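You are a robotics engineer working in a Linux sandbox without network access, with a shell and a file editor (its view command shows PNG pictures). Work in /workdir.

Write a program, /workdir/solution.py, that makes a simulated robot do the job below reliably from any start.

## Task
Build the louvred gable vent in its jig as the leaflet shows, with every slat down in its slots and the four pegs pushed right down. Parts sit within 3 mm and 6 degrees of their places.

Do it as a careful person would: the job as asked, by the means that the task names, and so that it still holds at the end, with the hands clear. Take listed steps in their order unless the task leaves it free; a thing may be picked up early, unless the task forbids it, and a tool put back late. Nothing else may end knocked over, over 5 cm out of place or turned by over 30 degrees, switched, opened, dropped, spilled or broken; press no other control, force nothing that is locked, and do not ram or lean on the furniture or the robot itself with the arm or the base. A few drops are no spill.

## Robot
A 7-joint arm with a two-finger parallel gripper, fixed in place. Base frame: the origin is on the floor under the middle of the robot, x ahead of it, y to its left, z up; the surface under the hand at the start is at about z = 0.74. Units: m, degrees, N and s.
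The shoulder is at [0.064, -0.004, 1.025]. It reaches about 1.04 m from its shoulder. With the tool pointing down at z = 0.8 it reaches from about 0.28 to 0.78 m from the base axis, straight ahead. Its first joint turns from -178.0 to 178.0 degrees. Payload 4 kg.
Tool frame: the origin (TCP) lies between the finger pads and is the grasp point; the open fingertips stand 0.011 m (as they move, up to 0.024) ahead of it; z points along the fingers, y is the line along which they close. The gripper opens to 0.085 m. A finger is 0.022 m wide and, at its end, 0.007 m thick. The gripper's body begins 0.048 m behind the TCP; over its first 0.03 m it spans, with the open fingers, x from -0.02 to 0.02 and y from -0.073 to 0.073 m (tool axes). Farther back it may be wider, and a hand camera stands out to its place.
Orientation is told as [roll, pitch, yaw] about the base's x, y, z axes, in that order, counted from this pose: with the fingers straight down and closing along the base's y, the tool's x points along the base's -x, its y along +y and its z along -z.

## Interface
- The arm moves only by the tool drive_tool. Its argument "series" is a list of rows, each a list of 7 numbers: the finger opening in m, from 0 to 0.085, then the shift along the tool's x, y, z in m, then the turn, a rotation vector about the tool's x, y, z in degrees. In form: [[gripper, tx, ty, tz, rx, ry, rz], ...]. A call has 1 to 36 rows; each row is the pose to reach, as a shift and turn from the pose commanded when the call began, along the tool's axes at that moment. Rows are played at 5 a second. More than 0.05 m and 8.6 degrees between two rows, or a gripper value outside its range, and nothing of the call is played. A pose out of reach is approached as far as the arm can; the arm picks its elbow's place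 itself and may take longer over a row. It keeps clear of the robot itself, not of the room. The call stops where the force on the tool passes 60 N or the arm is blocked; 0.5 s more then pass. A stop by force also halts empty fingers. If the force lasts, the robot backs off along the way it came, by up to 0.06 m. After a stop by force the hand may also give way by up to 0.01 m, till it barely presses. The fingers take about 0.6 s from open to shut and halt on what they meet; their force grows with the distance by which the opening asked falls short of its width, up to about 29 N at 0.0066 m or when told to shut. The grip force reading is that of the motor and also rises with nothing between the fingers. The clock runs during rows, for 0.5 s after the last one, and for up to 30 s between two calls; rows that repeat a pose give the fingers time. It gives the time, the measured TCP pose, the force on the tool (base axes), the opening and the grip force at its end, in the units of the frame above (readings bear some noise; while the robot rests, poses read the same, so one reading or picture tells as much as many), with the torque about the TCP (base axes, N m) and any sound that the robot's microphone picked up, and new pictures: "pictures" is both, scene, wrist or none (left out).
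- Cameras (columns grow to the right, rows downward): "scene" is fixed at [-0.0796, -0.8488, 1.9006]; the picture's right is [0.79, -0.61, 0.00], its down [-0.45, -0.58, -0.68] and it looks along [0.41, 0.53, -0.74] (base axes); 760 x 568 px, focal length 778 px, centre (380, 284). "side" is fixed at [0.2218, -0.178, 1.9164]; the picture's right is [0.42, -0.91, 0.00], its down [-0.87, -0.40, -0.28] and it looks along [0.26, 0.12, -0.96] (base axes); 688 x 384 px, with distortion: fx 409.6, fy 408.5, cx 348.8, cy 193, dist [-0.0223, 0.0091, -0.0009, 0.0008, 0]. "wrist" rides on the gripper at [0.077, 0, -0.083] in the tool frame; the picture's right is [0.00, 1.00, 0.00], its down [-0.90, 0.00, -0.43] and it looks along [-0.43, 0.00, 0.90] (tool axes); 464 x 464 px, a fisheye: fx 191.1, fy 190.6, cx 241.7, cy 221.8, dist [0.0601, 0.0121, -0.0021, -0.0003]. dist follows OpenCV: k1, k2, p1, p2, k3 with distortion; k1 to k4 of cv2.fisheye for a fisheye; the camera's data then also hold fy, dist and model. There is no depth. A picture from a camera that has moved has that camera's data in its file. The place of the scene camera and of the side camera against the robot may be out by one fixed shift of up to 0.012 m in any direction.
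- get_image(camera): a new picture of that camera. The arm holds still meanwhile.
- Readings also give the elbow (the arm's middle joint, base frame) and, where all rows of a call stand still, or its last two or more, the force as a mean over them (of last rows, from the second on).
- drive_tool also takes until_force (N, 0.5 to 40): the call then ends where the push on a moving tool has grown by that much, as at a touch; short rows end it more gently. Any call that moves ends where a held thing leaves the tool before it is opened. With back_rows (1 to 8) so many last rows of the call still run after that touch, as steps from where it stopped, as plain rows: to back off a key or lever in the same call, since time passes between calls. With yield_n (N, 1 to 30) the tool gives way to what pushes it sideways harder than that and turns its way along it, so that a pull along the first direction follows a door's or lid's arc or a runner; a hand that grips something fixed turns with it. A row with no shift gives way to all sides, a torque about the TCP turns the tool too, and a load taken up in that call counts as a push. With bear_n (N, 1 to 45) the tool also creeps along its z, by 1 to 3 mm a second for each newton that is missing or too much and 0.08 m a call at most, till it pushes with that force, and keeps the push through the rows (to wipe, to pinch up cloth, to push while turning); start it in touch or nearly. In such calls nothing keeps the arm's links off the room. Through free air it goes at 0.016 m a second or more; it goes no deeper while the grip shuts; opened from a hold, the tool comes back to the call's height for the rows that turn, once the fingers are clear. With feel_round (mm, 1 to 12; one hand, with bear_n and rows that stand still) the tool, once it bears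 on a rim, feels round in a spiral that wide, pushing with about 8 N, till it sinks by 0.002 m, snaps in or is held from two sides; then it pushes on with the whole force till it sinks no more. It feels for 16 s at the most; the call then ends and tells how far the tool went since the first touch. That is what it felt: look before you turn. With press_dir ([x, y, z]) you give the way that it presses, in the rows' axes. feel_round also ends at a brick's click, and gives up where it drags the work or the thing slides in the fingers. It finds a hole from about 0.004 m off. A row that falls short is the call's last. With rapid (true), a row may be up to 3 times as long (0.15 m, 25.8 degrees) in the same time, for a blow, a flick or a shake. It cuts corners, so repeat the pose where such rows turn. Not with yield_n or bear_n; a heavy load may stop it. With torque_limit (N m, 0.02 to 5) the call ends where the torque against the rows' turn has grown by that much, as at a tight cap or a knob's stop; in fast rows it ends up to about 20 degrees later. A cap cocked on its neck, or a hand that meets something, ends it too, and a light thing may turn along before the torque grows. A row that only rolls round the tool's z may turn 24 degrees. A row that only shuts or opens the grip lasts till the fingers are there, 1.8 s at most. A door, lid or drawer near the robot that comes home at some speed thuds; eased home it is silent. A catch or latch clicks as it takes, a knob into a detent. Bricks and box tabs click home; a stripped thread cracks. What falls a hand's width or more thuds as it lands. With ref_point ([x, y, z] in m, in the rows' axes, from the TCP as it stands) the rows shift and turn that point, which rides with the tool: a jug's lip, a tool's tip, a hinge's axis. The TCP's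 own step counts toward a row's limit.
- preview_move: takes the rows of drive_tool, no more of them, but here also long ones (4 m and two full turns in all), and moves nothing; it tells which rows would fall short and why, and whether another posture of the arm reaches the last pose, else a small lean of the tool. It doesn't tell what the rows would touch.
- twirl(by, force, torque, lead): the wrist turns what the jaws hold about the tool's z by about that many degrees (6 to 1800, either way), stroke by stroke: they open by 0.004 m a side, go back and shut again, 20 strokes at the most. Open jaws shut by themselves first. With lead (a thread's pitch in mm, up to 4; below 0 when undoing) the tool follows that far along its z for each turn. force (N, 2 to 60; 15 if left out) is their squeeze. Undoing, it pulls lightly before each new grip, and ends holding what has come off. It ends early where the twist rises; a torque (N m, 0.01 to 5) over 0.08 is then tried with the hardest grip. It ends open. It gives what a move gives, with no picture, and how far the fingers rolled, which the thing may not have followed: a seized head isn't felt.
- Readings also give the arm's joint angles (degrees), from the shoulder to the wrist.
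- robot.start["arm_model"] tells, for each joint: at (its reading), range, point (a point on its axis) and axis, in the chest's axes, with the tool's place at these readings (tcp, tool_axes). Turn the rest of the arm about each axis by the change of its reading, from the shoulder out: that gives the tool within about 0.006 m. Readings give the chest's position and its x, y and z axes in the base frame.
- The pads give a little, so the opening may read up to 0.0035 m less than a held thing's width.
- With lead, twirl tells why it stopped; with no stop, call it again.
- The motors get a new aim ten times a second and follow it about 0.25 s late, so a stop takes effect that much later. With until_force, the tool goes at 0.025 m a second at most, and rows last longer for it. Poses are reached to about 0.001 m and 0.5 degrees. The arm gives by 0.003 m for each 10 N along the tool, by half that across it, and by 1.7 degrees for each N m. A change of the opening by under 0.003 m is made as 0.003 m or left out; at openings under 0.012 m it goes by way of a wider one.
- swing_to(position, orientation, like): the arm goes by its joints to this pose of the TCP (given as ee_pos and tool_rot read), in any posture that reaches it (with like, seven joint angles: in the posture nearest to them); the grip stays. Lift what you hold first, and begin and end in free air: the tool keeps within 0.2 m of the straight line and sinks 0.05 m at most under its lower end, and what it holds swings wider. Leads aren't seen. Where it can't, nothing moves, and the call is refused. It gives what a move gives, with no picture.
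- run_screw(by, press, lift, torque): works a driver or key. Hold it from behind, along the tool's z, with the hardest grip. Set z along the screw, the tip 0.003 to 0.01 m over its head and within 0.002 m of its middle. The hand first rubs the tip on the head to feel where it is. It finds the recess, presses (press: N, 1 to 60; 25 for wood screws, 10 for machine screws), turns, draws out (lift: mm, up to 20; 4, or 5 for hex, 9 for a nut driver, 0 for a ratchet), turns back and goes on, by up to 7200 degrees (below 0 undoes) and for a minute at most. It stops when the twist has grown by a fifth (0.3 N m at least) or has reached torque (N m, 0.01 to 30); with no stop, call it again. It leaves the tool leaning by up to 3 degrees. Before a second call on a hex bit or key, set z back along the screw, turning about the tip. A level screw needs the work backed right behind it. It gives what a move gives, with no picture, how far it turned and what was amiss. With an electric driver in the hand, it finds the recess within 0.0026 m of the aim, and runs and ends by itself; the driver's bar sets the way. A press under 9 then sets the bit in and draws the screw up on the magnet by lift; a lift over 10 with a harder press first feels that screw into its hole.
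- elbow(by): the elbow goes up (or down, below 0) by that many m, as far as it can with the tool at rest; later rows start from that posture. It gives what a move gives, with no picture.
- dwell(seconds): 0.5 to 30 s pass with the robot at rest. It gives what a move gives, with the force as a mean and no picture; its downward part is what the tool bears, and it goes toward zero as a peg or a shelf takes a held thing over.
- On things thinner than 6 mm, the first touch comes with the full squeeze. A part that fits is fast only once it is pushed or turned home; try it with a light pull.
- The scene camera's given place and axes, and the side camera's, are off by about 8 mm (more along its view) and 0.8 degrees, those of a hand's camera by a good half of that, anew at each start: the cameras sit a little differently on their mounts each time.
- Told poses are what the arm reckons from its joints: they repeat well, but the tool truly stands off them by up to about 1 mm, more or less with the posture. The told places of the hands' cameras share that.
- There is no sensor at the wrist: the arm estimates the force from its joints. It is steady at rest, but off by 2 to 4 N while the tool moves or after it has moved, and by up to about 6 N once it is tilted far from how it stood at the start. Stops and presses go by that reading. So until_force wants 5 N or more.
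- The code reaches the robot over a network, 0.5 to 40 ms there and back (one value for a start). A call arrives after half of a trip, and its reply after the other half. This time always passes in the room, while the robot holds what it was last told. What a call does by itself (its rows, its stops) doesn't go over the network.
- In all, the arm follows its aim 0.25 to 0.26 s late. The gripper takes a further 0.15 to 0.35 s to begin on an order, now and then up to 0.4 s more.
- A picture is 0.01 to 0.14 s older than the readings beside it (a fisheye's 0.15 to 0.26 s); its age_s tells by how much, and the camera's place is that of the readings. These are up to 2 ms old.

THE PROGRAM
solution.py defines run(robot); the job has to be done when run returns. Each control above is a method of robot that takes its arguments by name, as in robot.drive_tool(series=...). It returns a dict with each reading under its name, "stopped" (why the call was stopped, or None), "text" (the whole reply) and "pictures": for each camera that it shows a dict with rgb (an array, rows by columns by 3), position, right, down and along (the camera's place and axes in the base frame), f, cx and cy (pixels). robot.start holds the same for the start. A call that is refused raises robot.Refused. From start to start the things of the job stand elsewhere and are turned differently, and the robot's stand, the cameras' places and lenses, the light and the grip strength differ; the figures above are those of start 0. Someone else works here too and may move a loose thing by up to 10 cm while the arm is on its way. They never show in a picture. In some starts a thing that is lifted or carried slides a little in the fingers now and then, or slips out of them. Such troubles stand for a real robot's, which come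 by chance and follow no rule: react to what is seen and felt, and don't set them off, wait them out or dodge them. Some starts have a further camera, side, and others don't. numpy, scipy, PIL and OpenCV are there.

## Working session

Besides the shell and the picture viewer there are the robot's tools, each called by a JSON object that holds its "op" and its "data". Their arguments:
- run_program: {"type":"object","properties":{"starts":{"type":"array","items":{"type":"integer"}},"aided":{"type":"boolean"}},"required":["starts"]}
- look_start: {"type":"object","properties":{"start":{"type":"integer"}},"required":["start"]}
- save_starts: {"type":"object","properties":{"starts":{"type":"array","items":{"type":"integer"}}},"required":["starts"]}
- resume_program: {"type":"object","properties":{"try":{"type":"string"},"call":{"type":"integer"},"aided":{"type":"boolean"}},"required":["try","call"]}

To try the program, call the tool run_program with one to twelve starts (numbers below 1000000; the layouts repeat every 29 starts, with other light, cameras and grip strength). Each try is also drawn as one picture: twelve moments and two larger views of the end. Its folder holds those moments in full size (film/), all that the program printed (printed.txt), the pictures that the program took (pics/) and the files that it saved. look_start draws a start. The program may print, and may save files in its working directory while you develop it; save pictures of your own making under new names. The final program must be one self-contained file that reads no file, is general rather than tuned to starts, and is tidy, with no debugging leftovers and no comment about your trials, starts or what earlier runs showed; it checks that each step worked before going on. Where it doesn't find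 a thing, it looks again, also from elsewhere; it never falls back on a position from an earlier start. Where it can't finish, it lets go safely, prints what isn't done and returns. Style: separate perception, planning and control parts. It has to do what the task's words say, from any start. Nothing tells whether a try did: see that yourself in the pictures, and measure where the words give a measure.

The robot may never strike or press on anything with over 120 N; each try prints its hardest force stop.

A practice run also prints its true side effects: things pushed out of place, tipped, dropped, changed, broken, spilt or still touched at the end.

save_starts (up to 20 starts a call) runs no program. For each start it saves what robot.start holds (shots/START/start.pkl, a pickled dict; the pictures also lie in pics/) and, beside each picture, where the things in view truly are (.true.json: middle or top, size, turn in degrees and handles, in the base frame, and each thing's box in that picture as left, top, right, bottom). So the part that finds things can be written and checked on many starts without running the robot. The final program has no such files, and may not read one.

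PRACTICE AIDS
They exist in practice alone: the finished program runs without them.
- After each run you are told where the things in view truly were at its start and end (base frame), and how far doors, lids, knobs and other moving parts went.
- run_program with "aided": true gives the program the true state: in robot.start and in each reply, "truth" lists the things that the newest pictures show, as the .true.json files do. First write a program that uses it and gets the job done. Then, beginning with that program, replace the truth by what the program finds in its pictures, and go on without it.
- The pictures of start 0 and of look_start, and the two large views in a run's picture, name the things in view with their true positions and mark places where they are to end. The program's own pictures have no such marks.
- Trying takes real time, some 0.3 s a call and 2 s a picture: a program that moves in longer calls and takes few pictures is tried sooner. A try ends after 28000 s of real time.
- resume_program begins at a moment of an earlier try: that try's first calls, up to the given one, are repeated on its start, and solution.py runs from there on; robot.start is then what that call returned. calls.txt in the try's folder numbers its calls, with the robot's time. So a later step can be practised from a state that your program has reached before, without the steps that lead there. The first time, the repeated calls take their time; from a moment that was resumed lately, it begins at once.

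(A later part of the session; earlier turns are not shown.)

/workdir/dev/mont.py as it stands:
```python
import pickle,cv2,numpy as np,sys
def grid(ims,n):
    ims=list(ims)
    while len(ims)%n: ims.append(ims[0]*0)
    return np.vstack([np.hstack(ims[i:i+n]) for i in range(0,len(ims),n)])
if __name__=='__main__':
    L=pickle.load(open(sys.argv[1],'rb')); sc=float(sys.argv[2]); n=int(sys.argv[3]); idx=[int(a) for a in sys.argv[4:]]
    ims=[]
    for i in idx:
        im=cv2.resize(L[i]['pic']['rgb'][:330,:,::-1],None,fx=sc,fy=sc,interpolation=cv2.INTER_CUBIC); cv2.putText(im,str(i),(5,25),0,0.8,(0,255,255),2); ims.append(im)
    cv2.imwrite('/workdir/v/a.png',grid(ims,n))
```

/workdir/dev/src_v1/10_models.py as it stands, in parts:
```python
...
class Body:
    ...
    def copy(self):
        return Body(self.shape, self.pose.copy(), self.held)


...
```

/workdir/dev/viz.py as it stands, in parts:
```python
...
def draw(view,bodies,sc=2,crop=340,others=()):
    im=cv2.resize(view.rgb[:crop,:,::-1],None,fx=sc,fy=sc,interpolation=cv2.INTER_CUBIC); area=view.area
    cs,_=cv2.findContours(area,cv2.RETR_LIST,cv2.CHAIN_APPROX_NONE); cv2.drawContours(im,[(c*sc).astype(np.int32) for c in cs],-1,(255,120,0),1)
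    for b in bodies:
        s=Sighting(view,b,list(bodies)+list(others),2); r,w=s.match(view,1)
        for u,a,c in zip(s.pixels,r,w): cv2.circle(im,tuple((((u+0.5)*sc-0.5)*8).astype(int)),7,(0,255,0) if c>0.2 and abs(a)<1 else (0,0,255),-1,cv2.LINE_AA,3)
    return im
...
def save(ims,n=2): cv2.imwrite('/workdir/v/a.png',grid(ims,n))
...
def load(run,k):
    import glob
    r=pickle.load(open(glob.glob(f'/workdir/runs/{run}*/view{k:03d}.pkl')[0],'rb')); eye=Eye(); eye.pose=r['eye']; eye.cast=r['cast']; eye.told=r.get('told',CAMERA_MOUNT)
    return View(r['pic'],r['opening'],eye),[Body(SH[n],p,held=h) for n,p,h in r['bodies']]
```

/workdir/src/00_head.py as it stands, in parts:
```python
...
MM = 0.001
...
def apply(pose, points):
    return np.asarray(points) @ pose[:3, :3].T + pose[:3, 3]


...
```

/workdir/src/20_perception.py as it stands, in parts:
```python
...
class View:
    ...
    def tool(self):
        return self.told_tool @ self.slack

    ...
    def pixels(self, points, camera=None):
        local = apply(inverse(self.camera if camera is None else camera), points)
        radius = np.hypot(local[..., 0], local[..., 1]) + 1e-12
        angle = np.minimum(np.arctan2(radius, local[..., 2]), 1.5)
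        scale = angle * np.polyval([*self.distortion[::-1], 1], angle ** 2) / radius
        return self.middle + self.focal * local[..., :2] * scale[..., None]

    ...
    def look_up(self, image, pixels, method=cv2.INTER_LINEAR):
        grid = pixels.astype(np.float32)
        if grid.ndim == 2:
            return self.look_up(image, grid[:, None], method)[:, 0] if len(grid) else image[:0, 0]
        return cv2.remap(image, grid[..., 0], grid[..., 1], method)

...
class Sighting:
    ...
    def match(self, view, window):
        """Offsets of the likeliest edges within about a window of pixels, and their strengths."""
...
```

```bash
cd /workdir/runs; sed -n 1,100p 029_start7002/notes.txt | cut -c1-170
```

```text
c17 v7 jig True [534.9 -31.1 739.9 h-89.99 t0.00] 0.882 [-2.7 -6.9 7.0 | -0.23 -0.03 0.01] [ 76.33  -0.3  -83.88]
c31 v14   find_group front jamb 1 0.898 [377.7 -52.7 765.1 h-99.27 t0.00]
c31 v14   find_group slat rack 7 0.759 [635.2 343.5 753.0 h152.00 t0.00]
c31 v14   find_group peg block 5 0.857 [402.5 269.6 756.1 h-115.82 t0.00]
c31 v14   find_group cover strip 1 0.962 [459.0 -399.1 747.4 h-0.76 t0.00]
c31 v14   find_group rail 1 0.824 [502.2 -327.6 765.1 h6.39 t0.00]
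c31 v14   find_group cover strip 1 0.958 [481.4 -502.1 747.4 h1.25 t0.00]
c31 v14   find_group rail 1 0.926 [547.4 -251.3 765.0 h-15.24 t0.00]
c31 v14 front jamb front jamb [377.7 -52.7 765.1 h-99.27 t0.00] cost 0.134 hold [-8.0 0.0 20.8 | 177.27 -0.00 31.26] 0.044 0
c33 v15   confirm front jamb 1 0.935 [-0.4 -0.2 -0.0 | -0.00 -0.00 -0.01]
c36 v16   confirm front jamb 2 0.942 [0.1 -0.1 0.0 | 0.00 -0.00 0.03]
c40 v17   held 0.0239 [-0.3 -0.4 -0.1 | 0.18 0.05 -0.08]
c42 v18   aim 0.909 [-0.2 -0.2 0.1 | 0.21 -0.06 0.13] bite 29.9
c44 v19   aim 0.888 [0.0 0.0 -0.0 | 0.02 -0.01 0.00] bite 29.9
c47 v20   aim 0.888 [-0.0 -0.0 0.0 | -0.09 0.35 -0.10] bite 30
c47 v20   entered 9.28 9.93 [1.0, -1.0, -0.2]
c48 v20   down 0.0799 [1.4, 0.8, 4.5]
c51 v21   seated 0.923 [-0.4 -0.3 0.1 | 0.48 -0.12 0.12]
c51 v21 slat 1 slat [644.0 359.5 775.7 h152.14 t0.94] cost 0.3 hold [0.0 0.0 31.7 | 180.00 0.00 0.00] 0.022 0
c55 v22   confirm slat rack 1 0.529 NO
c55 v22 TROUBLE it is not where it was | None
c63 v26   confirm slat rack 4 0.894 [-0.1 -0.0 -0.1 | 0.00 -0.00 0.10]
c63 v26   confirm slat 4 0.885 [0.1 0.4 -0.1 | 0.40 0.06 -0.15]
c63 v26 slat 1 slat [643.8 359.2 775.5 h152.09 t0.54] cost 0.3 hold [0.0 0.0 31.7 | 180.00 0.00 0.00] 0.022 0
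c65 v27   confirm slat rack 1 0.526 NO
c68 v28   confirm slat 2 0.806 [-0.0 0.0 -0.2 | 0.38 0.37 0.08]
c72 v29   held 0.008 [0.0 0.0 0.3 | 0.00 0.23 -0.00]
c75 v30   aim 0.732 [0.0 -0.1 0.0 | 0.06 -0.00 -0.04] bite 20.3
c77 v31   aim 0.648 [0.1 -0.1 0.0 | 0.03 -0.01 -0.05] bite 20.3
c80 v31   down -1.34 [0.0, -2.8, 3.3]
c86 v31   pressed -0.513
c86 v31 slat 2 slat [627.3 327.2 775.6 h152.35 t0.57] cost 0.3 hold [0.0 0.0 31.7 | 180.00 0.00 0.00] 0.022 0
c89 v32   confirm slat rack 1 0.511 NO
c89 v32 TROUBLE it is not where it was | None
c97 v36   confirm slat rack 4 0.921 [0.2 -0.1 -0.1 | -0.00 -0.00 0.11]
c97 v36   confirm slat 4 0.916 [0.4 0.1 -0.2 | -0.13 -0.21 -0.43]
c97 v36 slat 2 slat [626.7 327.5 775.4 h152.03 t0.72] cost 0.3 hold [0.0 0.0 31.7 | 180.00 0.00 0.00] 0.022 0
c99 v37   confirm slat rack 1 0.526 NO
c102 v38   confirm slat 2 0.772 [0.3 -0.4 0.0 | -0.09 -0.74 -0.10]
c106 v39   held 0.008 [-0.2 0.0 1.0 | 0.00 -0.05 0.00]
c109 v40   aim 0.79 [0.1 -0.2 0.0 | 0.08 -0.00 -0.12] bite 21.1
c111 v41   aim 0.792 [0.1 -0.0 0.0 | 0.02 -0.00 0.01] bite 21.1
c114 v41   down -0.912 [3.3, -3.6, 2.1]
c120 v41   pressed -0.615
c120 v41 slat 3 slat [610.8 295.3 775.4 h152.49 t0.96] cost 0.3 hold [0.0 0.0 31.7 | 180.00 0.00 0.00] 0.022 0
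c124 v42   confirm slat rack 1 0.91 [0.2 0.4 -0.1 | -0.00 0.00 0.01]
c127 v43   confirm slat 2 0.862 [0.4 -0.7 0.0 | -0.03 -0.40 -0.71]
c131 v44   held 0.008 [-0.2 0.0 0.4 | 0.00 0.03 -0.00]
c134 v45   aim 0.765 [0.2 -0.2 0.0 | 0.08 -0.00 -0.12] bite 20.4
c136 v46   aim 0.743 [0.1 -0.0 0.0 | 0.01 -0.00 -0.02] bite 20.4
c139 v46   down -1.11 [-0.2, -2.5, 1.5]
c145 v46   pressed -0.391
c145 v46 slat 4 slat [594.0 262.8 775.4 h152.30 t1.12] cost 0 hold [0.0 0.0 31.7 | 180.00 0.00 0.00] 0.028 0
c149 v47   confirm slat rack 1 0.924 [0.3 0.2 -0.1 | -0.00 -0.00 0.06]
c152 v48   confirm slat 2 0.798 [1.0 -0.4 -0.0 | 0.02 0.08 -0.06]
c156 v49   held 0.008 [0.7 0.0 0.1 | -0.00 0.12 -0.00]
c159 v50   aim 0.627 [-0.2 -0.1 -0.0 | 0.05 -0.00 -0.09] bite 20.1
c161 v51   aim 0.579 [-0.1 -0.0 -0.0 | 0.01 -0.00 -0.03] bite 20.1
c164 v51   down 15 [0.4, 0.0, 2.2]
c170 v51   pressed -0.133
c170 v51 slat 5 slat [659.3 391.3 775.1 h152.24 t0.76] cost 0.506 hold [-2.1 0.0 32.6 | 179.83 -0.00 7.85] 0.022 0
c173 v52   confirm slat rack 1 0.931 [-0.8 -0.5 -0.1 | 0.00 0.00 -0.11]
c176 v53   confirm slat 2 0.808 [0.7 0.5 -0.1 | -0.50 -0.95 0.02]
c180 v54   held 0.008 [0.2 0.0 1.6 | -0.00 -0.16 0.00]
c182 v55   aim 0.586 [0.0 -0.1 -0.0 | 0.06 0.01 -0.06] bite 21.5
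c184 v56   aim 0.575 [0.1 -0.0 -0.0 | 0.01 0.01 0.01] bite 21.5
c188 v56   down 21.9 [-2.3, -2.4, 10.0]
c194 v56   pressed -5.19
c194 v56 TROUBLE it doesn't sit in its place | None
c203 v60   find_group slat 1 0.209 [492.4 25.1 744.0 h-1.42 t90.00]
c203 v60   find_part slat 0.533 [570.5 -119.8 795.3 h-26.92 t88.50] last [534.8 -79.6 774.4 h0.20 t45.00]
c217 v67   find_group slat 1 0.167 [504.0 122.4 744.0 h0.25 t90.00]
c217 v67   find_part slat 0.447 [574.0 -121.7 796.8 h-27.10 t91.56] last [534.8 -79.6 774.4 h0.20 t45.00]
c231 v74   find_group slat 1 0.211 [501.6 124.0 744.0 h0.37 t90.00]
c231 v74   find_part slat 0.518 [561.6 -115.2 791.1 h-26.47 t91.09] last [534.8 -79.6 774.4 h0.20 t45.00]
c231 v74 slat 5 slat [676.5 422.3 775.2 h152.18 t1.45] cost 2.51 hold [-10.0 0.0 34.3 | 175.73 -0.00 38.96] 0.028 0.03
c234 v75   confirm slat rack 1 0.934 [-0.1 2.1 -0.0 | 0.00 0.00 0.19]
c237 v76   confirm slat 2 0.716 [0.4 -0.1 -0.2 | -0.12 -0.37 -0.22]
c241 v77   held 0.008 [-0.1 -0.0 -0.5 | 0.00 0.11 -0.00]
c244 v78   aim 0.704 [-0.1 0.1 -0.1 | -0.04 0.02 0.06] bite 19.2
c246 v79   aim 0.715 [-0.1 0.1 -0.0 | -0.03 0.01 0.06] bite 19.2
c249 v79   down 31.6 [-6.2, -1.5, 8.5]
c257 v79   pressed 8.67
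c257 v79 TROUBLE it doesn't sit in its place | None
c266 v83   confirm slat 4 0.521 NO
c266 v83   confirm slat 4 0.525 NO
c266 v83   find_group slat 1 0.21 [573.4 127.0 744.0 h0.04 t90.00]
c266 v83   find_part slat 0.466 [539.9 -136.7 819.9 h-6.00 t95.17] last [561.6 -115.2 791.1 h-26.47 t91.09]
c266 v83   find_group slat 1 0.216 [572.3 126.7 744.0 h-0.40 t90.00]
c266 v83   find_part slat 0.417 [541.6 -110.5 811.7 h-3.04 t139.81] last [535.0 -89.5 784.2 h0.12 t45.00]
c280 v90   find_group slat 1 0.244 [569.1 121.2 744.0 h2.11 t90.00]
c280 v90   find_part slat 0.351 [567.9 -117.8 792.8 h-25.15 t91.42] last [561.6 -115.2 791.1 h-26.47 t91.09]
c280 v90   find_group slat 1 0.205 [576.1 -52.3 744.0 h-0.15 t90.00]
c280 v90   find_part slat 0.476 [536.6 -82.2 828.4 h-5.93 t62.90] last [535.0 -89.5 784.2 h0.12 t45.00]
c294 v97   find_group slat 1 0.244 [569.1 121.2 744.0 h2.11 t90.00]
c294 v97   find_part slat 0.527 [534.4 -34.9 805.9 h0.99 t90.00] last [561.6 -115.2 791.1 h-26.47 t91.09]
c294 v97 slat 5 slat [536.6 -82.2 828.4 h-5.93 t62.90] cost 0.7 hold [-22.1 0.0 32.6 | 179.83 -0.00 7.85] 0.028 0
c297 v98   confirm slat 1 0.656 [-1.0 1.1 -0.3 | -0.05 -0.37 0.06]
c300 v99   confirm slat 2 0.646 [-0.2 -0.2 0.1 | 0.18 -0.02 -0.05]
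c304 v99 TROUBLE the fingers missed it | None
```

```bash
cd /workdir/dev; cat show.py; sed -n 184,196p ../runs/029_start7002/trace.txt | cut -c1-420; sed -n 161,166p ../runs/029_start7002/trace.txt | cut -c1-420; OMP_NUM_THREADS=1 python3 show.py 029_start7002 1.3 3 0 51 54 55 56 57 59
```

```text
from viz import *
import sys
run,sc,n,over=sys.argv[1],float(sys.argv[2]),int(sys.argv[3]),int(sys.argv[4]); ims=[]
for k in map(int,sys.argv[5:]):
    v,B=load(run,k); im=draw(v,B if over else [],sc,330); cv2.putText(im,str(k),(5,25),0,0.8,(0,255,255),2); ims.append(im)
save(ims,n)
184 drive_tool {'series': ([0.0, 0.0, 0.0, 0.0, 0.0, 0.0, 0.0], 1), 'pictures': 'wrist'} -> clock: 444.1; ee_pos: [0.533, -0.1611, 0.8552]; tool_rot: [-45.0, 3.6, 176.7]; force: [2.3, -1.8, 1.2]; mean force: [2.3, -1.75, 1.24]; ft_torque: [-0.05, 0.15, 0.59]; opening: 0.008; grip_force: 21.4; joint angles: [-45.6, 54.8, -10.1, 74.6, -29.8, 78.7, 49.4]; elbow: [0.296, -0.2491, 1.268]; joints allow a turn about the too
185 drive_tool {'series': ([0.0, -0.0018, -0.0003, 0.017, 0.0976, -0.0923, 0.0604], 6), 'until_force': 8} -> clock: 446.1; ee_pos: [0.5334, -0.1493, 0.8452]; tool_rot: [-45.2, 4.1, 176.6]; force: [-0.3, -1.7, 5.5]; ft_torque: [-0.2, -0.32, 0.3]; opening: 0.008; grip_force: 22.0; joint angles: [-45.3, 54.9, -10.6, 77.0, -30.5, 76.0, 50.5]; elbow: [0.298, -0.2479, 1.2668]; joints allow a turn about the tool's z of: [25
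186 drive_tool {'series': ([0.0, -0.0003, -0.0, 0.004, 0.0, 0.0, 0.0], 34)} -> clock: 453.4; ee_pos: [0.5332, -0.1457, 0.8425]; tool_rot: [-45.3, 4.1, 176.7]; force: [0.5, -1.4, 3.5]; ft_torque: [0.33, -0.2, 0.51]; opening: 0.0085; grip_force: 21.5; joint angles: [-45.1, 55.1, -10.8, 77.5, -30.6, 75.5, 50.6]; elbow: [0.2989, -0.2479, 1.266]; joints allow a turn about the tool's z of: [250.0, -190.0]; chest position: 
187 drive_tool {'series': ([0.0, -0.0058, -0.0001, 0.0688, 0.0, 0.0, 0.0], 28), 'until_force': 10} -> clock: 457.3; ee_pos: [0.5318, -0.1208, 0.818]; tool_rot: [-45.4, 3.9, 176.9]; force: [-2.8, -2.6, 5.8]; ft_torque: [0.03, -0.43, 0.25]; opening: 0.008; grip_force: 21.3; joint angles: [-43.8, 56.2, -11.5, 81.4, -31.4, 70.6, 51.9]; elbow: [0.3079, -0.2459, 1.2598]; joints allow a turn about the tool's z of: [250.0, -
188 drive_tool {'series': ([0.0, -0.0004, -0.0, 0.0049, 0.0, 0.0, 0.0], 34)} -> clock: 464.7; ee_pos: [0.5326, -0.1191, 0.8171]; tool_rot: [-45.4, 3.8, 176.8]; force: [-2.3, -2.4, 10.0]; ft_torque: [0.19, -0.23, 0.16]; opening: 0.0085; grip_force: 21.9; joint angles: [-43.7, 56.2, -11.6, 81.6, -31.4, 70.2, 51.7]; elbow: [0.308, -0.245, 1.2601]; joints allow a turn about the tool's z of: [250.0, -190.0]; chest positio
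189 drive_tool {'series': ([0.015, 0.0, 0.0, 0.0, 0.0, 0.0, 0.0], 3)} -> clock: 466.9; ee_pos: [0.5323, -0.119, 0.8174]; tool_rot: [-45.5, 3.8, 176.7]; force: [1.2, -1.4, 0.7]; mean force: [1.28, -1.37, 0.84]; ft_torque: [-0.06, 0.07, 0.31]; opening: 0.0152; grip_force: 0.2; joint angles: [-43.8, 56.2, -11.6, 81.6, -31.5, 70.3, 51.7]; elbow: [0.308, -0.245, 1.2601]; joints allow a turn about the tool's z of: [250.0, 
190 drive_tool {'series': ([0.015, 0.0038, 0.0, -0.0438, 0.0, 0.0, 0.0], 5)} -> clock: 468.4; ee_pos: [0.5332, -0.1498, 0.8446]; tool_rot: [-44.8, 3.4, 176.7]; force: [-0.8, -1.7, 0.9]; ft_torque: [0.05, 0.01, -0.04]; opening: 0.0152; grip_force: 0.0; joint angles: [-45.0, 55.1, -10.6, 76.5, -29.9, 76.4, 49.5]; elbow: [0.2991, -0.247, 1.2671]; joints allow a turn about the tool's z of: [250.0, -190.0]; chest position
191 drive_tool {'series': ([0.0, 0.0, 0.0, 0.0, 0.0, 0.0, 0.0], 3)} -> clock: 469.9; ee_pos: [0.5332, -0.1497, 0.8445]; tool_rot: [-44.9, 3.4, 176.8]; force: [-0.9, -1.7, 1.0]; mean force: [-0.87, -1.65, 0.99]; ft_torque: [0.03, 0.0, -0.03]; opening: 0.0; grip_force: 17.6; joint angles: [-45.0, 55.1, -10.6, 76.5, -29.9, 76.4, 49.6]; elbow: [0.2999, -0.2469, 1.2669]; joints allow a turn about the tool's z of: [250.0, 
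192 drive_tool {'series': ([0.0, 0.0105, 0.0011, -0.0059, 0.3055, 0.1268, -0.0677], 3)} -> clock: 471.1; ee_pos: [0.5426, -0.1551, 0.8477]; tool_rot: [-45.4, 3.4, 176.7]; force: [2.1, -0.5, 0.8]; ft_torque: [-0.14, 0.27, 0.48]; opening: 0.0; grip_force: 17.5; joint angles: [-44.9, 56.3, -10.8, 73.3, -29.9, 78.4, 48.5]; elbow: [0.3039, -0.2502, 1.259]; joints allow a turn about the tool's z of: [240.0, -190.0]; chest 
193 drive_tool {'series': ([0.0, -0.0052, -0.0003, 0.0639, -0.2945, 0.1265, -0.0683], 33), 'until_force': 10} -> clock: 477.8; ee_pos: [0.5433, -0.1163, 0.8116]; tool_rot: [-44.9, 3.5, 176.8]; force: [0.9, -0.7, 2.1]; ft_torque: [-0.03, 0.08, 0.46]; opening: 0.0; grip_force: 17.0; joint angles: [-42.6, 57.2, -11.7, 79.9, -31.2, 69.9, 50.4]; elbow: [0.3159, -0.243, 1.2539]; joints allow a turn about the tool's z of: [
194 drive_tool {'series': ([0.0, 0.0021, -0.0001, -0.025, -0.0455, 0.0195, -0.0106], 3)} -> clock: 478.9; ee_pos: [0.5438, -0.1353, 0.829]; tool_rot: [-44.8, 3.6, 176.7]; force: [1.8, -2.7, 1.0]; ft_torque: [0.16, 0.24, 0.35]; opening: 0.0; grip_force: 17.0; joint angles: [-43.6, 56.5, -11.3, 77.1, -30.4, 73.6, 49.4]; elbow: [0.3091, -0.246, 1.258]; joints allow a turn about the tool's z of: [250.0, -190.0]; chest po
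195 drive_tool {'series': ([0.0, -0.0042, -0.0948, -0.0022, -44.9104, -1.5109, 6.0219], 14)} -> clock: 482.3; ee_pos: [0.5385, -0.0695, 0.8967]; tool_rot: [-0.1, 0.1, 171.8]; force: [1.6, 0.0, 2.3]; ft_torque: [0.1, 0.19, -0.04]; opening: 0.0; grip_force: 17.3; joint angles: [-4.3, 31.8, 6.4, 92.2, -4.2, 56.1, 3.9]; elbow: [0.282, -0.022, 1.3819]; joints allow a turn about the tool's z of: [230.0, -230.0]; chest posi
196 drive_tool {'series': ([0.085, 0.0, 0.0, 0.0, 0.0, 0.0, 0.0], 3)} -> clock: 484.2; ee_pos: [0.539, -0.0684, 0.8973]; tool_rot: [-0.1, 0.1, 171.9]; force: [2.4, 0.3, 2.2]; mean force: [2.35, 0.32, 2.26]; ft_torque: [0.04, 0.27, 0.0]; opening: 0.0849; grip_force: 0.1; joint angles: [-4.2, 31.8, 6.4, 92.2, -4.1, 56.1, 3.8]; elbow: [0.282, -0.022, 1.3819]; joints allow a turn about the tool's z of: [230.0, -230.0]; c
161 drive_tool {'series': ([0.0, 0.0, 0.0, 0.0, 0.0, 0.0, 0.0], 1), 'pictures': 'wrist'} -> clock: 386.0; ee_pos: [0.5344, -0.1225, 0.8555]; tool_rot: [-45.2, 0.0, 179.9]; force: [3.3, -0.7, 0.7]; mean force: [3.26, -0.66, 0.75]; ft_torque: [-0.16, 0.12, 0.53]; opening: 0.008; grip_force: 22.1; joint angles: [-41.5, 54.8, -10.8, 74.9, -28.2, 79.7, 45.5]; elbow: [0.3129, -0.231, 1.2691]; joints allow a turn about the 
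162 drive_tool {'series': ([0.0, 0.0002, 0.0002, 0.0167, -0.3002, 0.0275, -0.2125], 6), 'until_force': 8} -> clock: 387.9; ee_pos: [0.5348, -0.1114, 0.8435]; tool_rot: [-44.8, 0.1, 179.9]; force: [1.0, -0.6, 2.4]; ft_torque: [-0.17, -0.03, 0.33]; opening: 0.008; grip_force: 21.6; joint angles: [-40.6, 55.0, -11.0, 76.8, -28.5, 76.9, 45.9]; elbow: [0.3171, -0.2282, 1.2669]; joints allow a turn about the tool's z of: [
163 drive_tool {'series': ([0.0, -0.0, -0.0, 0.004, -0.0, 0.0, -0.0], 34)} -> clock: 395.2; ee_pos: [0.5342, -0.1081, 0.8408]; tool_rot: [-44.9, 0.5, -179.7]; force: [0.1, 0.7, 2.6]; ft_torque: [-0.15, 0.06, 0.24]; opening: 0.008; grip_force: 21.3; joint angles: [-40.7, 55.1, -11.3, 77.5, -28.6, 76.2, 46.6]; elbow: [0.317, -0.229, 1.2669]; joints allow a turn about the tool's z of: [240.0, -190.0]; chest position: [-
164 drive_tool {'series': ([0.0, -0.0001, -0.0001, 0.069, 0.0, 0.0, 0.0], 28), 'until_force': 10} -> clock: 400.0; ee_pos: [0.5349, -0.0784, 0.8109]; tool_rot: [-44.7, 0.5, -179.8]; force: [0.4, 0.0, 2.2]; ft_torque: [-0.18, 0.11, 0.17]; opening: 0.008; grip_force: 22.1; joint angles: [-38.8, 56.5, -12.1, 81.8, -29.7, 69.9, 47.7]; elbow: [0.3291, -0.2238, 1.2581]; joints allow a turn about the tool's z of: [250.0, -1
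165 drive_tool {'series': ([0.015, 0.0, 0.0, 0.0, 0.0, 0.0, 0.0], 3)} -> clock: 401.4; ee_pos: [0.5349, -0.0784, 0.8109]; tool_rot: [-44.7, 0.5, -179.8]; force: [1.2, 0.3, 1.3]; mean force: [1.14, 0.27, 1.35]; ft_torque: [-0.18, 0.07, 0.23]; opening: 0.0152; grip_force: 0.0; joint angles: [-38.8, 56.5, -12.1, 81.8, -29.7, 69.9, 47.7]; elbow: [0.3291, -0.2238, 1.2581]; joints allow a turn about the tool's z of: [250.0
166 drive_tool {'series': ([0.015, 0.0, 0.0, -0.044, 0.0, 0.0, 0.0], 5)} -> clock: 402.9; ee_pos: [0.5344, -0.1103, 0.8424]; tool_rot: [-44.7, 0.5, -179.8]; force: [2.6, 0.7, -0.8]; ft_torque: [-0.03, 0.28, 0.35]; opening: 0.0152; grip_force: 0.1; joint angles: [-40.8, 54.9, -11.3, 77.3, -28.3, 76.4, 46.4]; elbow: [0.3159, -0.229, 1.2681]; joints allow a turn about the tool's z of: [240.0, -190.0]; chest position: [-
```

View /workdir/v/a.png

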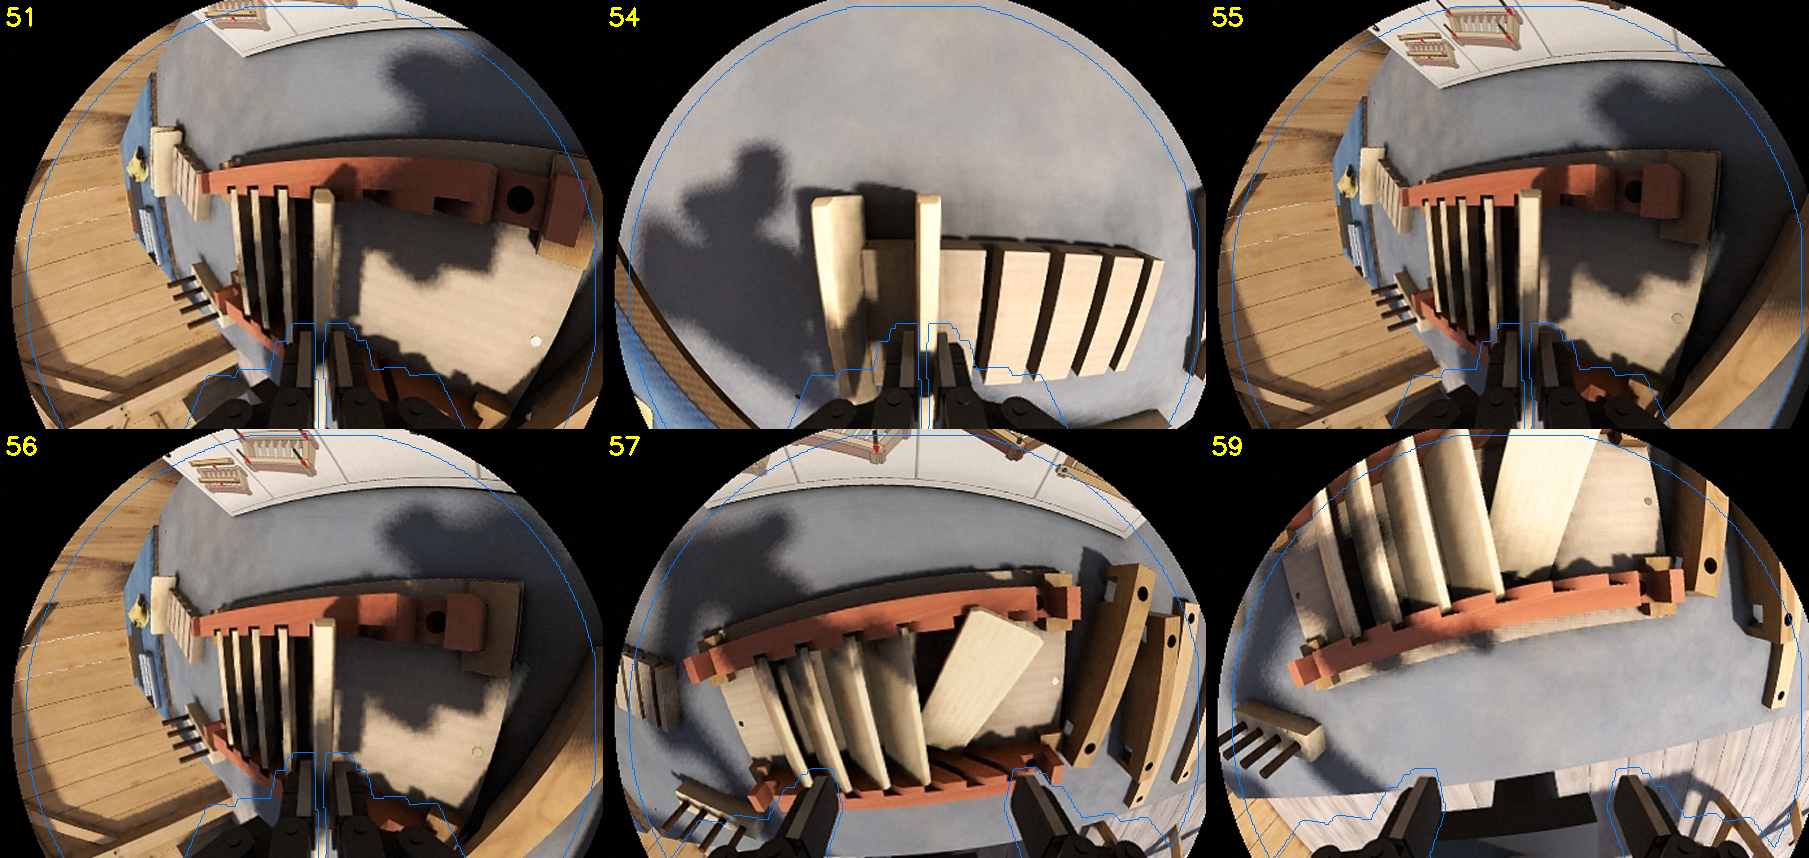

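```bash
cd /workdir/dev; cat > t79.py <<'E'
from viz import *
import sys
run=sys.argv[1]; ims=[]
for k in map(int,sys.argv[2:]):
    v,B=load(run,k); H=[b for b in B if b.held]
    if not H: H=[b for b in load(run,k+1)[1] if b.held]
    im=draw(v,H,6,330)[130*6:270*6,225*6:272*6].copy(); cv2.putText(im,str(k),(5,25),0,0.8,(0,255,255),2); ims.append(im)
save(ims,len(ims))
E
OMP_NUM_THREADS=1 python3 t79.py 029_start7002 44 46 49 51 54 56
```

```text
(no output)
```

View /workdir/v/a.png

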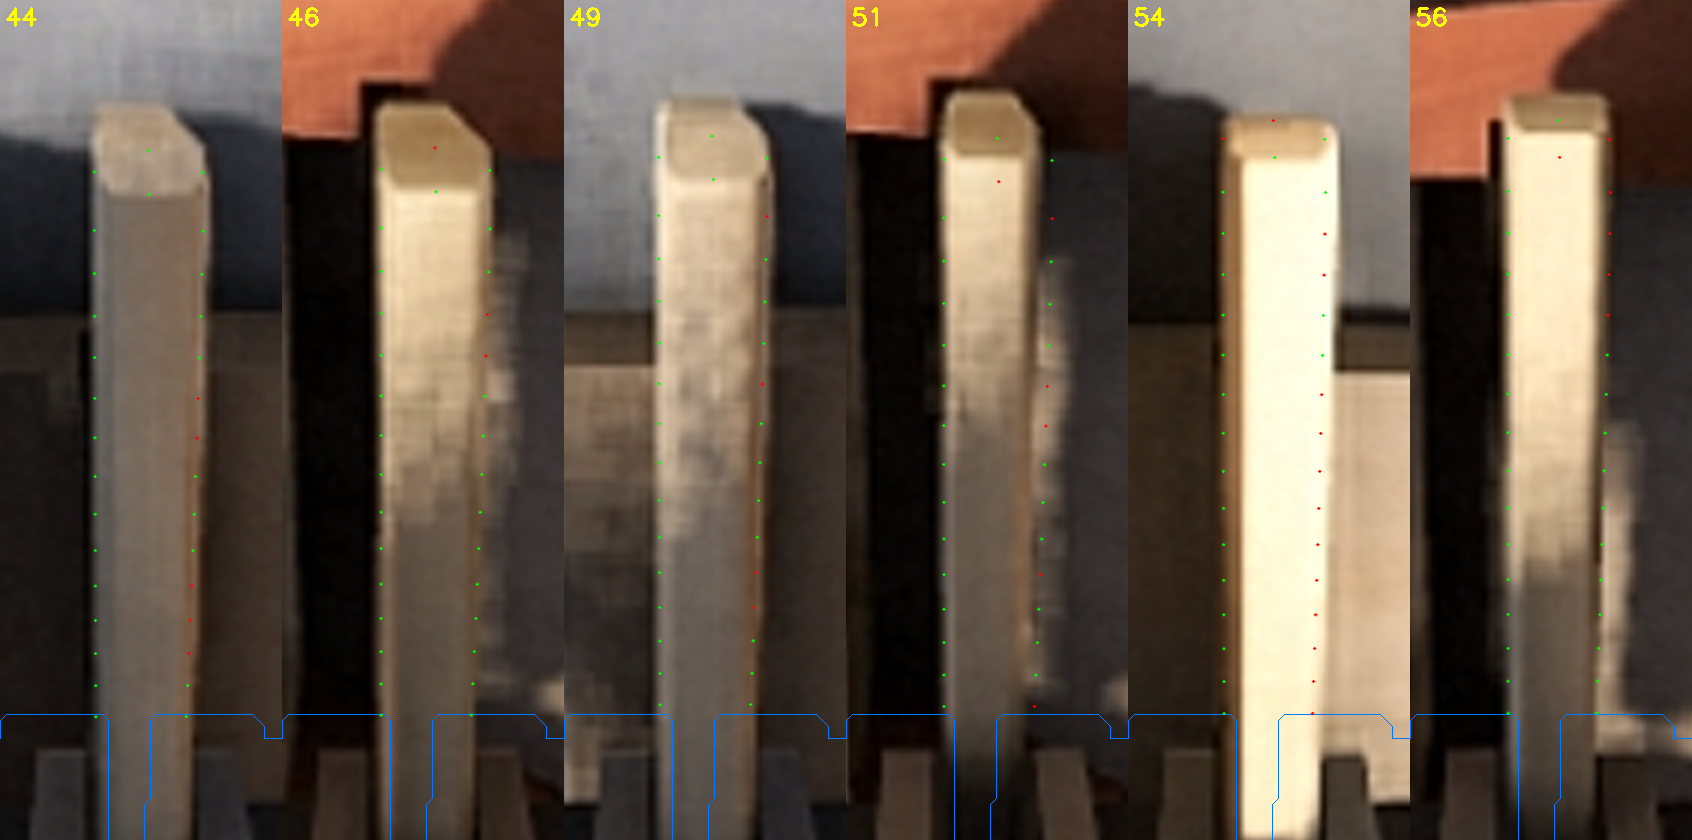

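```bash
cd /workdir/dev; cat > t80.py <<'E'
import glob,re,collections
n=0; hist=collections.Counter()
for f in sorted(glob.glob('/workdir/runs/*/notes.txt')):
    run=f.split('/')[-2]
    if int(run[:3])<10: continue
    cur=None
    for l in open(f):
        m=re.match(r'c\d+ v(\d+) (slat \d|rail \d|front jamb|peg \d|cover strip \d) .*hold (\[.*\]) (\S+) (\S+)$',l)
        if m: cur=[m.group(2),m.group(3),float(m.group(5))]; ev=[]
        if cur and cur[0].startswith('slat'):
            if ' down ' in l or 'CAUGHT' in l or 'PARK' in l or 'TROUBLE' in l: ev.append(' '.join(l.split()[1:5]))
            if ' down ' in l: h=float(l.split(' down ')[1].split()[0])
            if 'pressed' in l:
                p=float(l.split()[-1]); n+=1; hist[cur[2]]+=1
                if abs(p)>2.5 or h-cur[2]*1000>3.5 or any('CAU' in e or 'STUCK' in e for e in ev): print(run,cur[0],cur[1][:17],cur[2],ev,p)
                cur=None
print(n,hist)
E
python3 t80.py | cut -c1-170; grep -h " aim " ../runs/02*/notes.txt ../runs/01[5-9]*/notes.txt | tr -d '[]' | awk '{if (($5>3||$5<-3||$7>3||$7<-3||$10>3||$10<-3)) print $4,$5,$7,$10}' | paste - - - - | head -30
```

```text
013_start121 slat 1 [0.0 0.0 31.7 | 1 0.0 ['v25 down 15.4 [1.2,'] 0.0504
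013_start130 slat 3 [-2.1 0.0 32.6 |  0.0 ['v60 down 4.41 [3.0,'] 0.388
013_start135 slat 6 [-8.1 0.0 34.2 |  0.0 ['v58 down 5.82 [-0.7,'] 0.229
014_start203 slat 3 [0.0 0.0 31.7 | 1 0.0 ['v41 down 13.4 [-1.5,'] -0.162
014_start205 slat 3 [0.0 0.0 31.7 | 1 0.0 ['v35 down 5.35 [0.4,'] -0.483
014_start206 slat 6 [0.0 0.0 31.7 | 1 0.0 ['v64 down 11.4 [-0.2,'] -0.364
014_start207 slat 4 [0.0 0.0 31.7 | 1 0.0 ['v47 down 10.8 [0.1,'] 0.432
014_start209 slat 5 [0.0 0.0 31.7 | 1 0.0 ['v45 down 5.63 [-3.9,'] 0.0591
014_start209 slat 6 [0.0 0.0 31.7 | 1 0.0 ['v50 down 4.29 [-2.5,'] -0.0996
018_start109 slat 4 [-8.1 0.0 34.2 |  0.01 ['v67 down 13.9 [-0.8,'] 0.282
019_start105 slat 2 [0.0 0.0 31.7 | 1 0.0 ['v45 down 15.2 [0.6,'] -0.199
019_start105 slat 4 [0.0 0.0 31.7 | 1 0.0 ['v55 down 11.9 [-0.5,'] 0.139
020_start304 slat 2 [0.0 0.0 31.7 | 1 0.0 ['v31 down 5.72 [2.0,'] -0.688
020_start304 slat 4 [-2.1 0.0 32.6 |  0.0 ['v41 down 5.35 [1.7,'] -0.372
020_start307 slat 2 [0.0 0.0 31.7 | 1 0.0 ['v31 down 5.1 [-0.3,'] -0.293
020_start308 slat 1 [0.0 0.0 31.7 | 1 0.0 ['v26 down 4.36 [-1.0,'] -0.918
020_start308 slat 3 [0.0 0.0 31.7 | 1 0.0 ['v36 down 12 [0.1,'] -0.339
020_start311 slat 2 [0.0 0.0 31.7 | 1 0.0 ['v31 down 5.26 [1.9,'] 0.0731
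020_start311 slat 4 [0.0 0.0 31.7 | 1 0.0 ['v41 down 4.51 [1.9,'] 0.171
023_start100 slat 4 [-2.1 0.0 32.6 |  0.0 ['v113 down 10.5 [-3.7,'] -0.399
023_start102 slat 2 [0.0 0.0 31.7 | 1 0.0 ['v45 down 4.42 [-0.5,'] -0.887
029_start7002 slat 4 [0.0 0.0 31.7 | 1 0.0 ['v51 down 15 [0.4,'] -0.133
029_start7002 slat 5 [-2.1 0.0 32.6 |  0.0 ['v56 down 21.9 [-2.3,'] -5.19
029_start7002 slat 5 [-10.0 0.0 34.3 | 0.03 ['v79 down 31.6 [-6.2,'] 8.67
029_start7003 slat 2 [0.0 0.0 31.7 | 1 0.0 ['v36 down 5.02 [-0.9,'] -0.267
377 Counter({0.0: 354, 0.01: 14, 0.02: 4, 0.03: 4, 0.042: 1})
0.72 3.1 0.1 0.03	0.95 -0.4 -3.8 0.94	0.95 -0.3 4.5 1.66	0.949 0.3 -3.1 -0.35
0.956 0.6 3.7 -4.63	0.96 0.4 2.2 -3.06	0.95 1.2 -0.1 -4.05	0.942 -0.5 -3.6 2.08
0.938 0.1 -17.2 0.23	0.922 1.6 -4.8 -0.19	0.953 0.1 3.2 1.28	0.957 -0.3 -3.3 -0.17
0.946 -0.8 -1.0 4.76	0.951 1.6 -3.0 -4.51	0.938 -3.4 0.7 19.35	0.95 -2.8 0.8 19.26
0.937 -1.7 0.6 6.25	0.673 -17.2 7.9 -11.25	0.593 -3.2 6.2 3.50	0.474 -9.4 3.0 -4.62
0.519 -1.1 3.1 3.32	0.539 3.3 -4.3 -1.61		
```

```bash
cd /workdir/dev; cat > t81.py <<'E'
# collect (run, pick view, aim views, down height, short)
import glob,re,pickle
out=[]
for f in sorted(glob.glob('/workdir/runs/*/notes.txt')):
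    run=f.split('/')[-2]
    if int(run[:3])<13: continue
    cur=None
    for l in open(f):
        m=re.match(r'c\d+ v(\d+) (slat \d|rail \d|front jamb|peg \d|cover strip \d) .*hold (\[.*\]) (\S+) (\S+)$',l)
        if m: cur=dict(run=run,label=m.group(2),hold=m.group(3),short=float(m.group(5)),aims=[]) if m.group(2).startswith('slat') else None
        if not cur or not l.startswith('c'): continue
        v=int(l.split()[1][1:])
        if ' held ' in l: cur['pick']=v
        if ' aim ' in l: cur['aims'].append(v)
        if 'PARK' in l or 'TROUBLE' in l: cur=None; continue
        if ' down ' in l: cur['h']=float(l.split(' down ')[1].split()[0]); out.append(cur); cur=None
print(len(out)); pickle.dump(out,open('slats.pkl','wb'))
E
python3 t81.py
cat > t82.py <<'E'
from viz import *
import sys
D=pickle.load(open('slats.pkl','rb'))
def rect(v,pose):
    xs,ys=np.meshgrid(np.arange(15,85,0.125),np.arange(-7,7.01,0.125),indexing='ij')
    P=np.stack([xs,ys,np.full_like(xs,27.6)],-1)*MM
    return v.look_up(v.rgb,v.pixels(apply(v.tool@pose,P)),cv2.INTER_CUBIC)[::-1,:,::-1].copy()
ims=[]
for d in D:
    if d['h']-d['short']*1000>3.5 and 'pick' in d:
        v,B=load(d['run'],d['aims'][0]); H=[b for b in B if b.held][0]
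        a,b=rect(load(d['run'],d['pick'])[0],H.pose),rect(load(d['run'],d['aims'][1])[0],H.pose)
        im=np.hstack([a,b,0*a[:,:8]])[50:400].copy(); cv2.putText(im,'%.0f'%d['h'],(5,25),0,0.8,(0,255,255),2); im[78,::6]=(0,255,0); ims.append(im)
save(ims,8)
E
OMP_NUM_THREADS=1 python3 t82.py
```

```text
378
```

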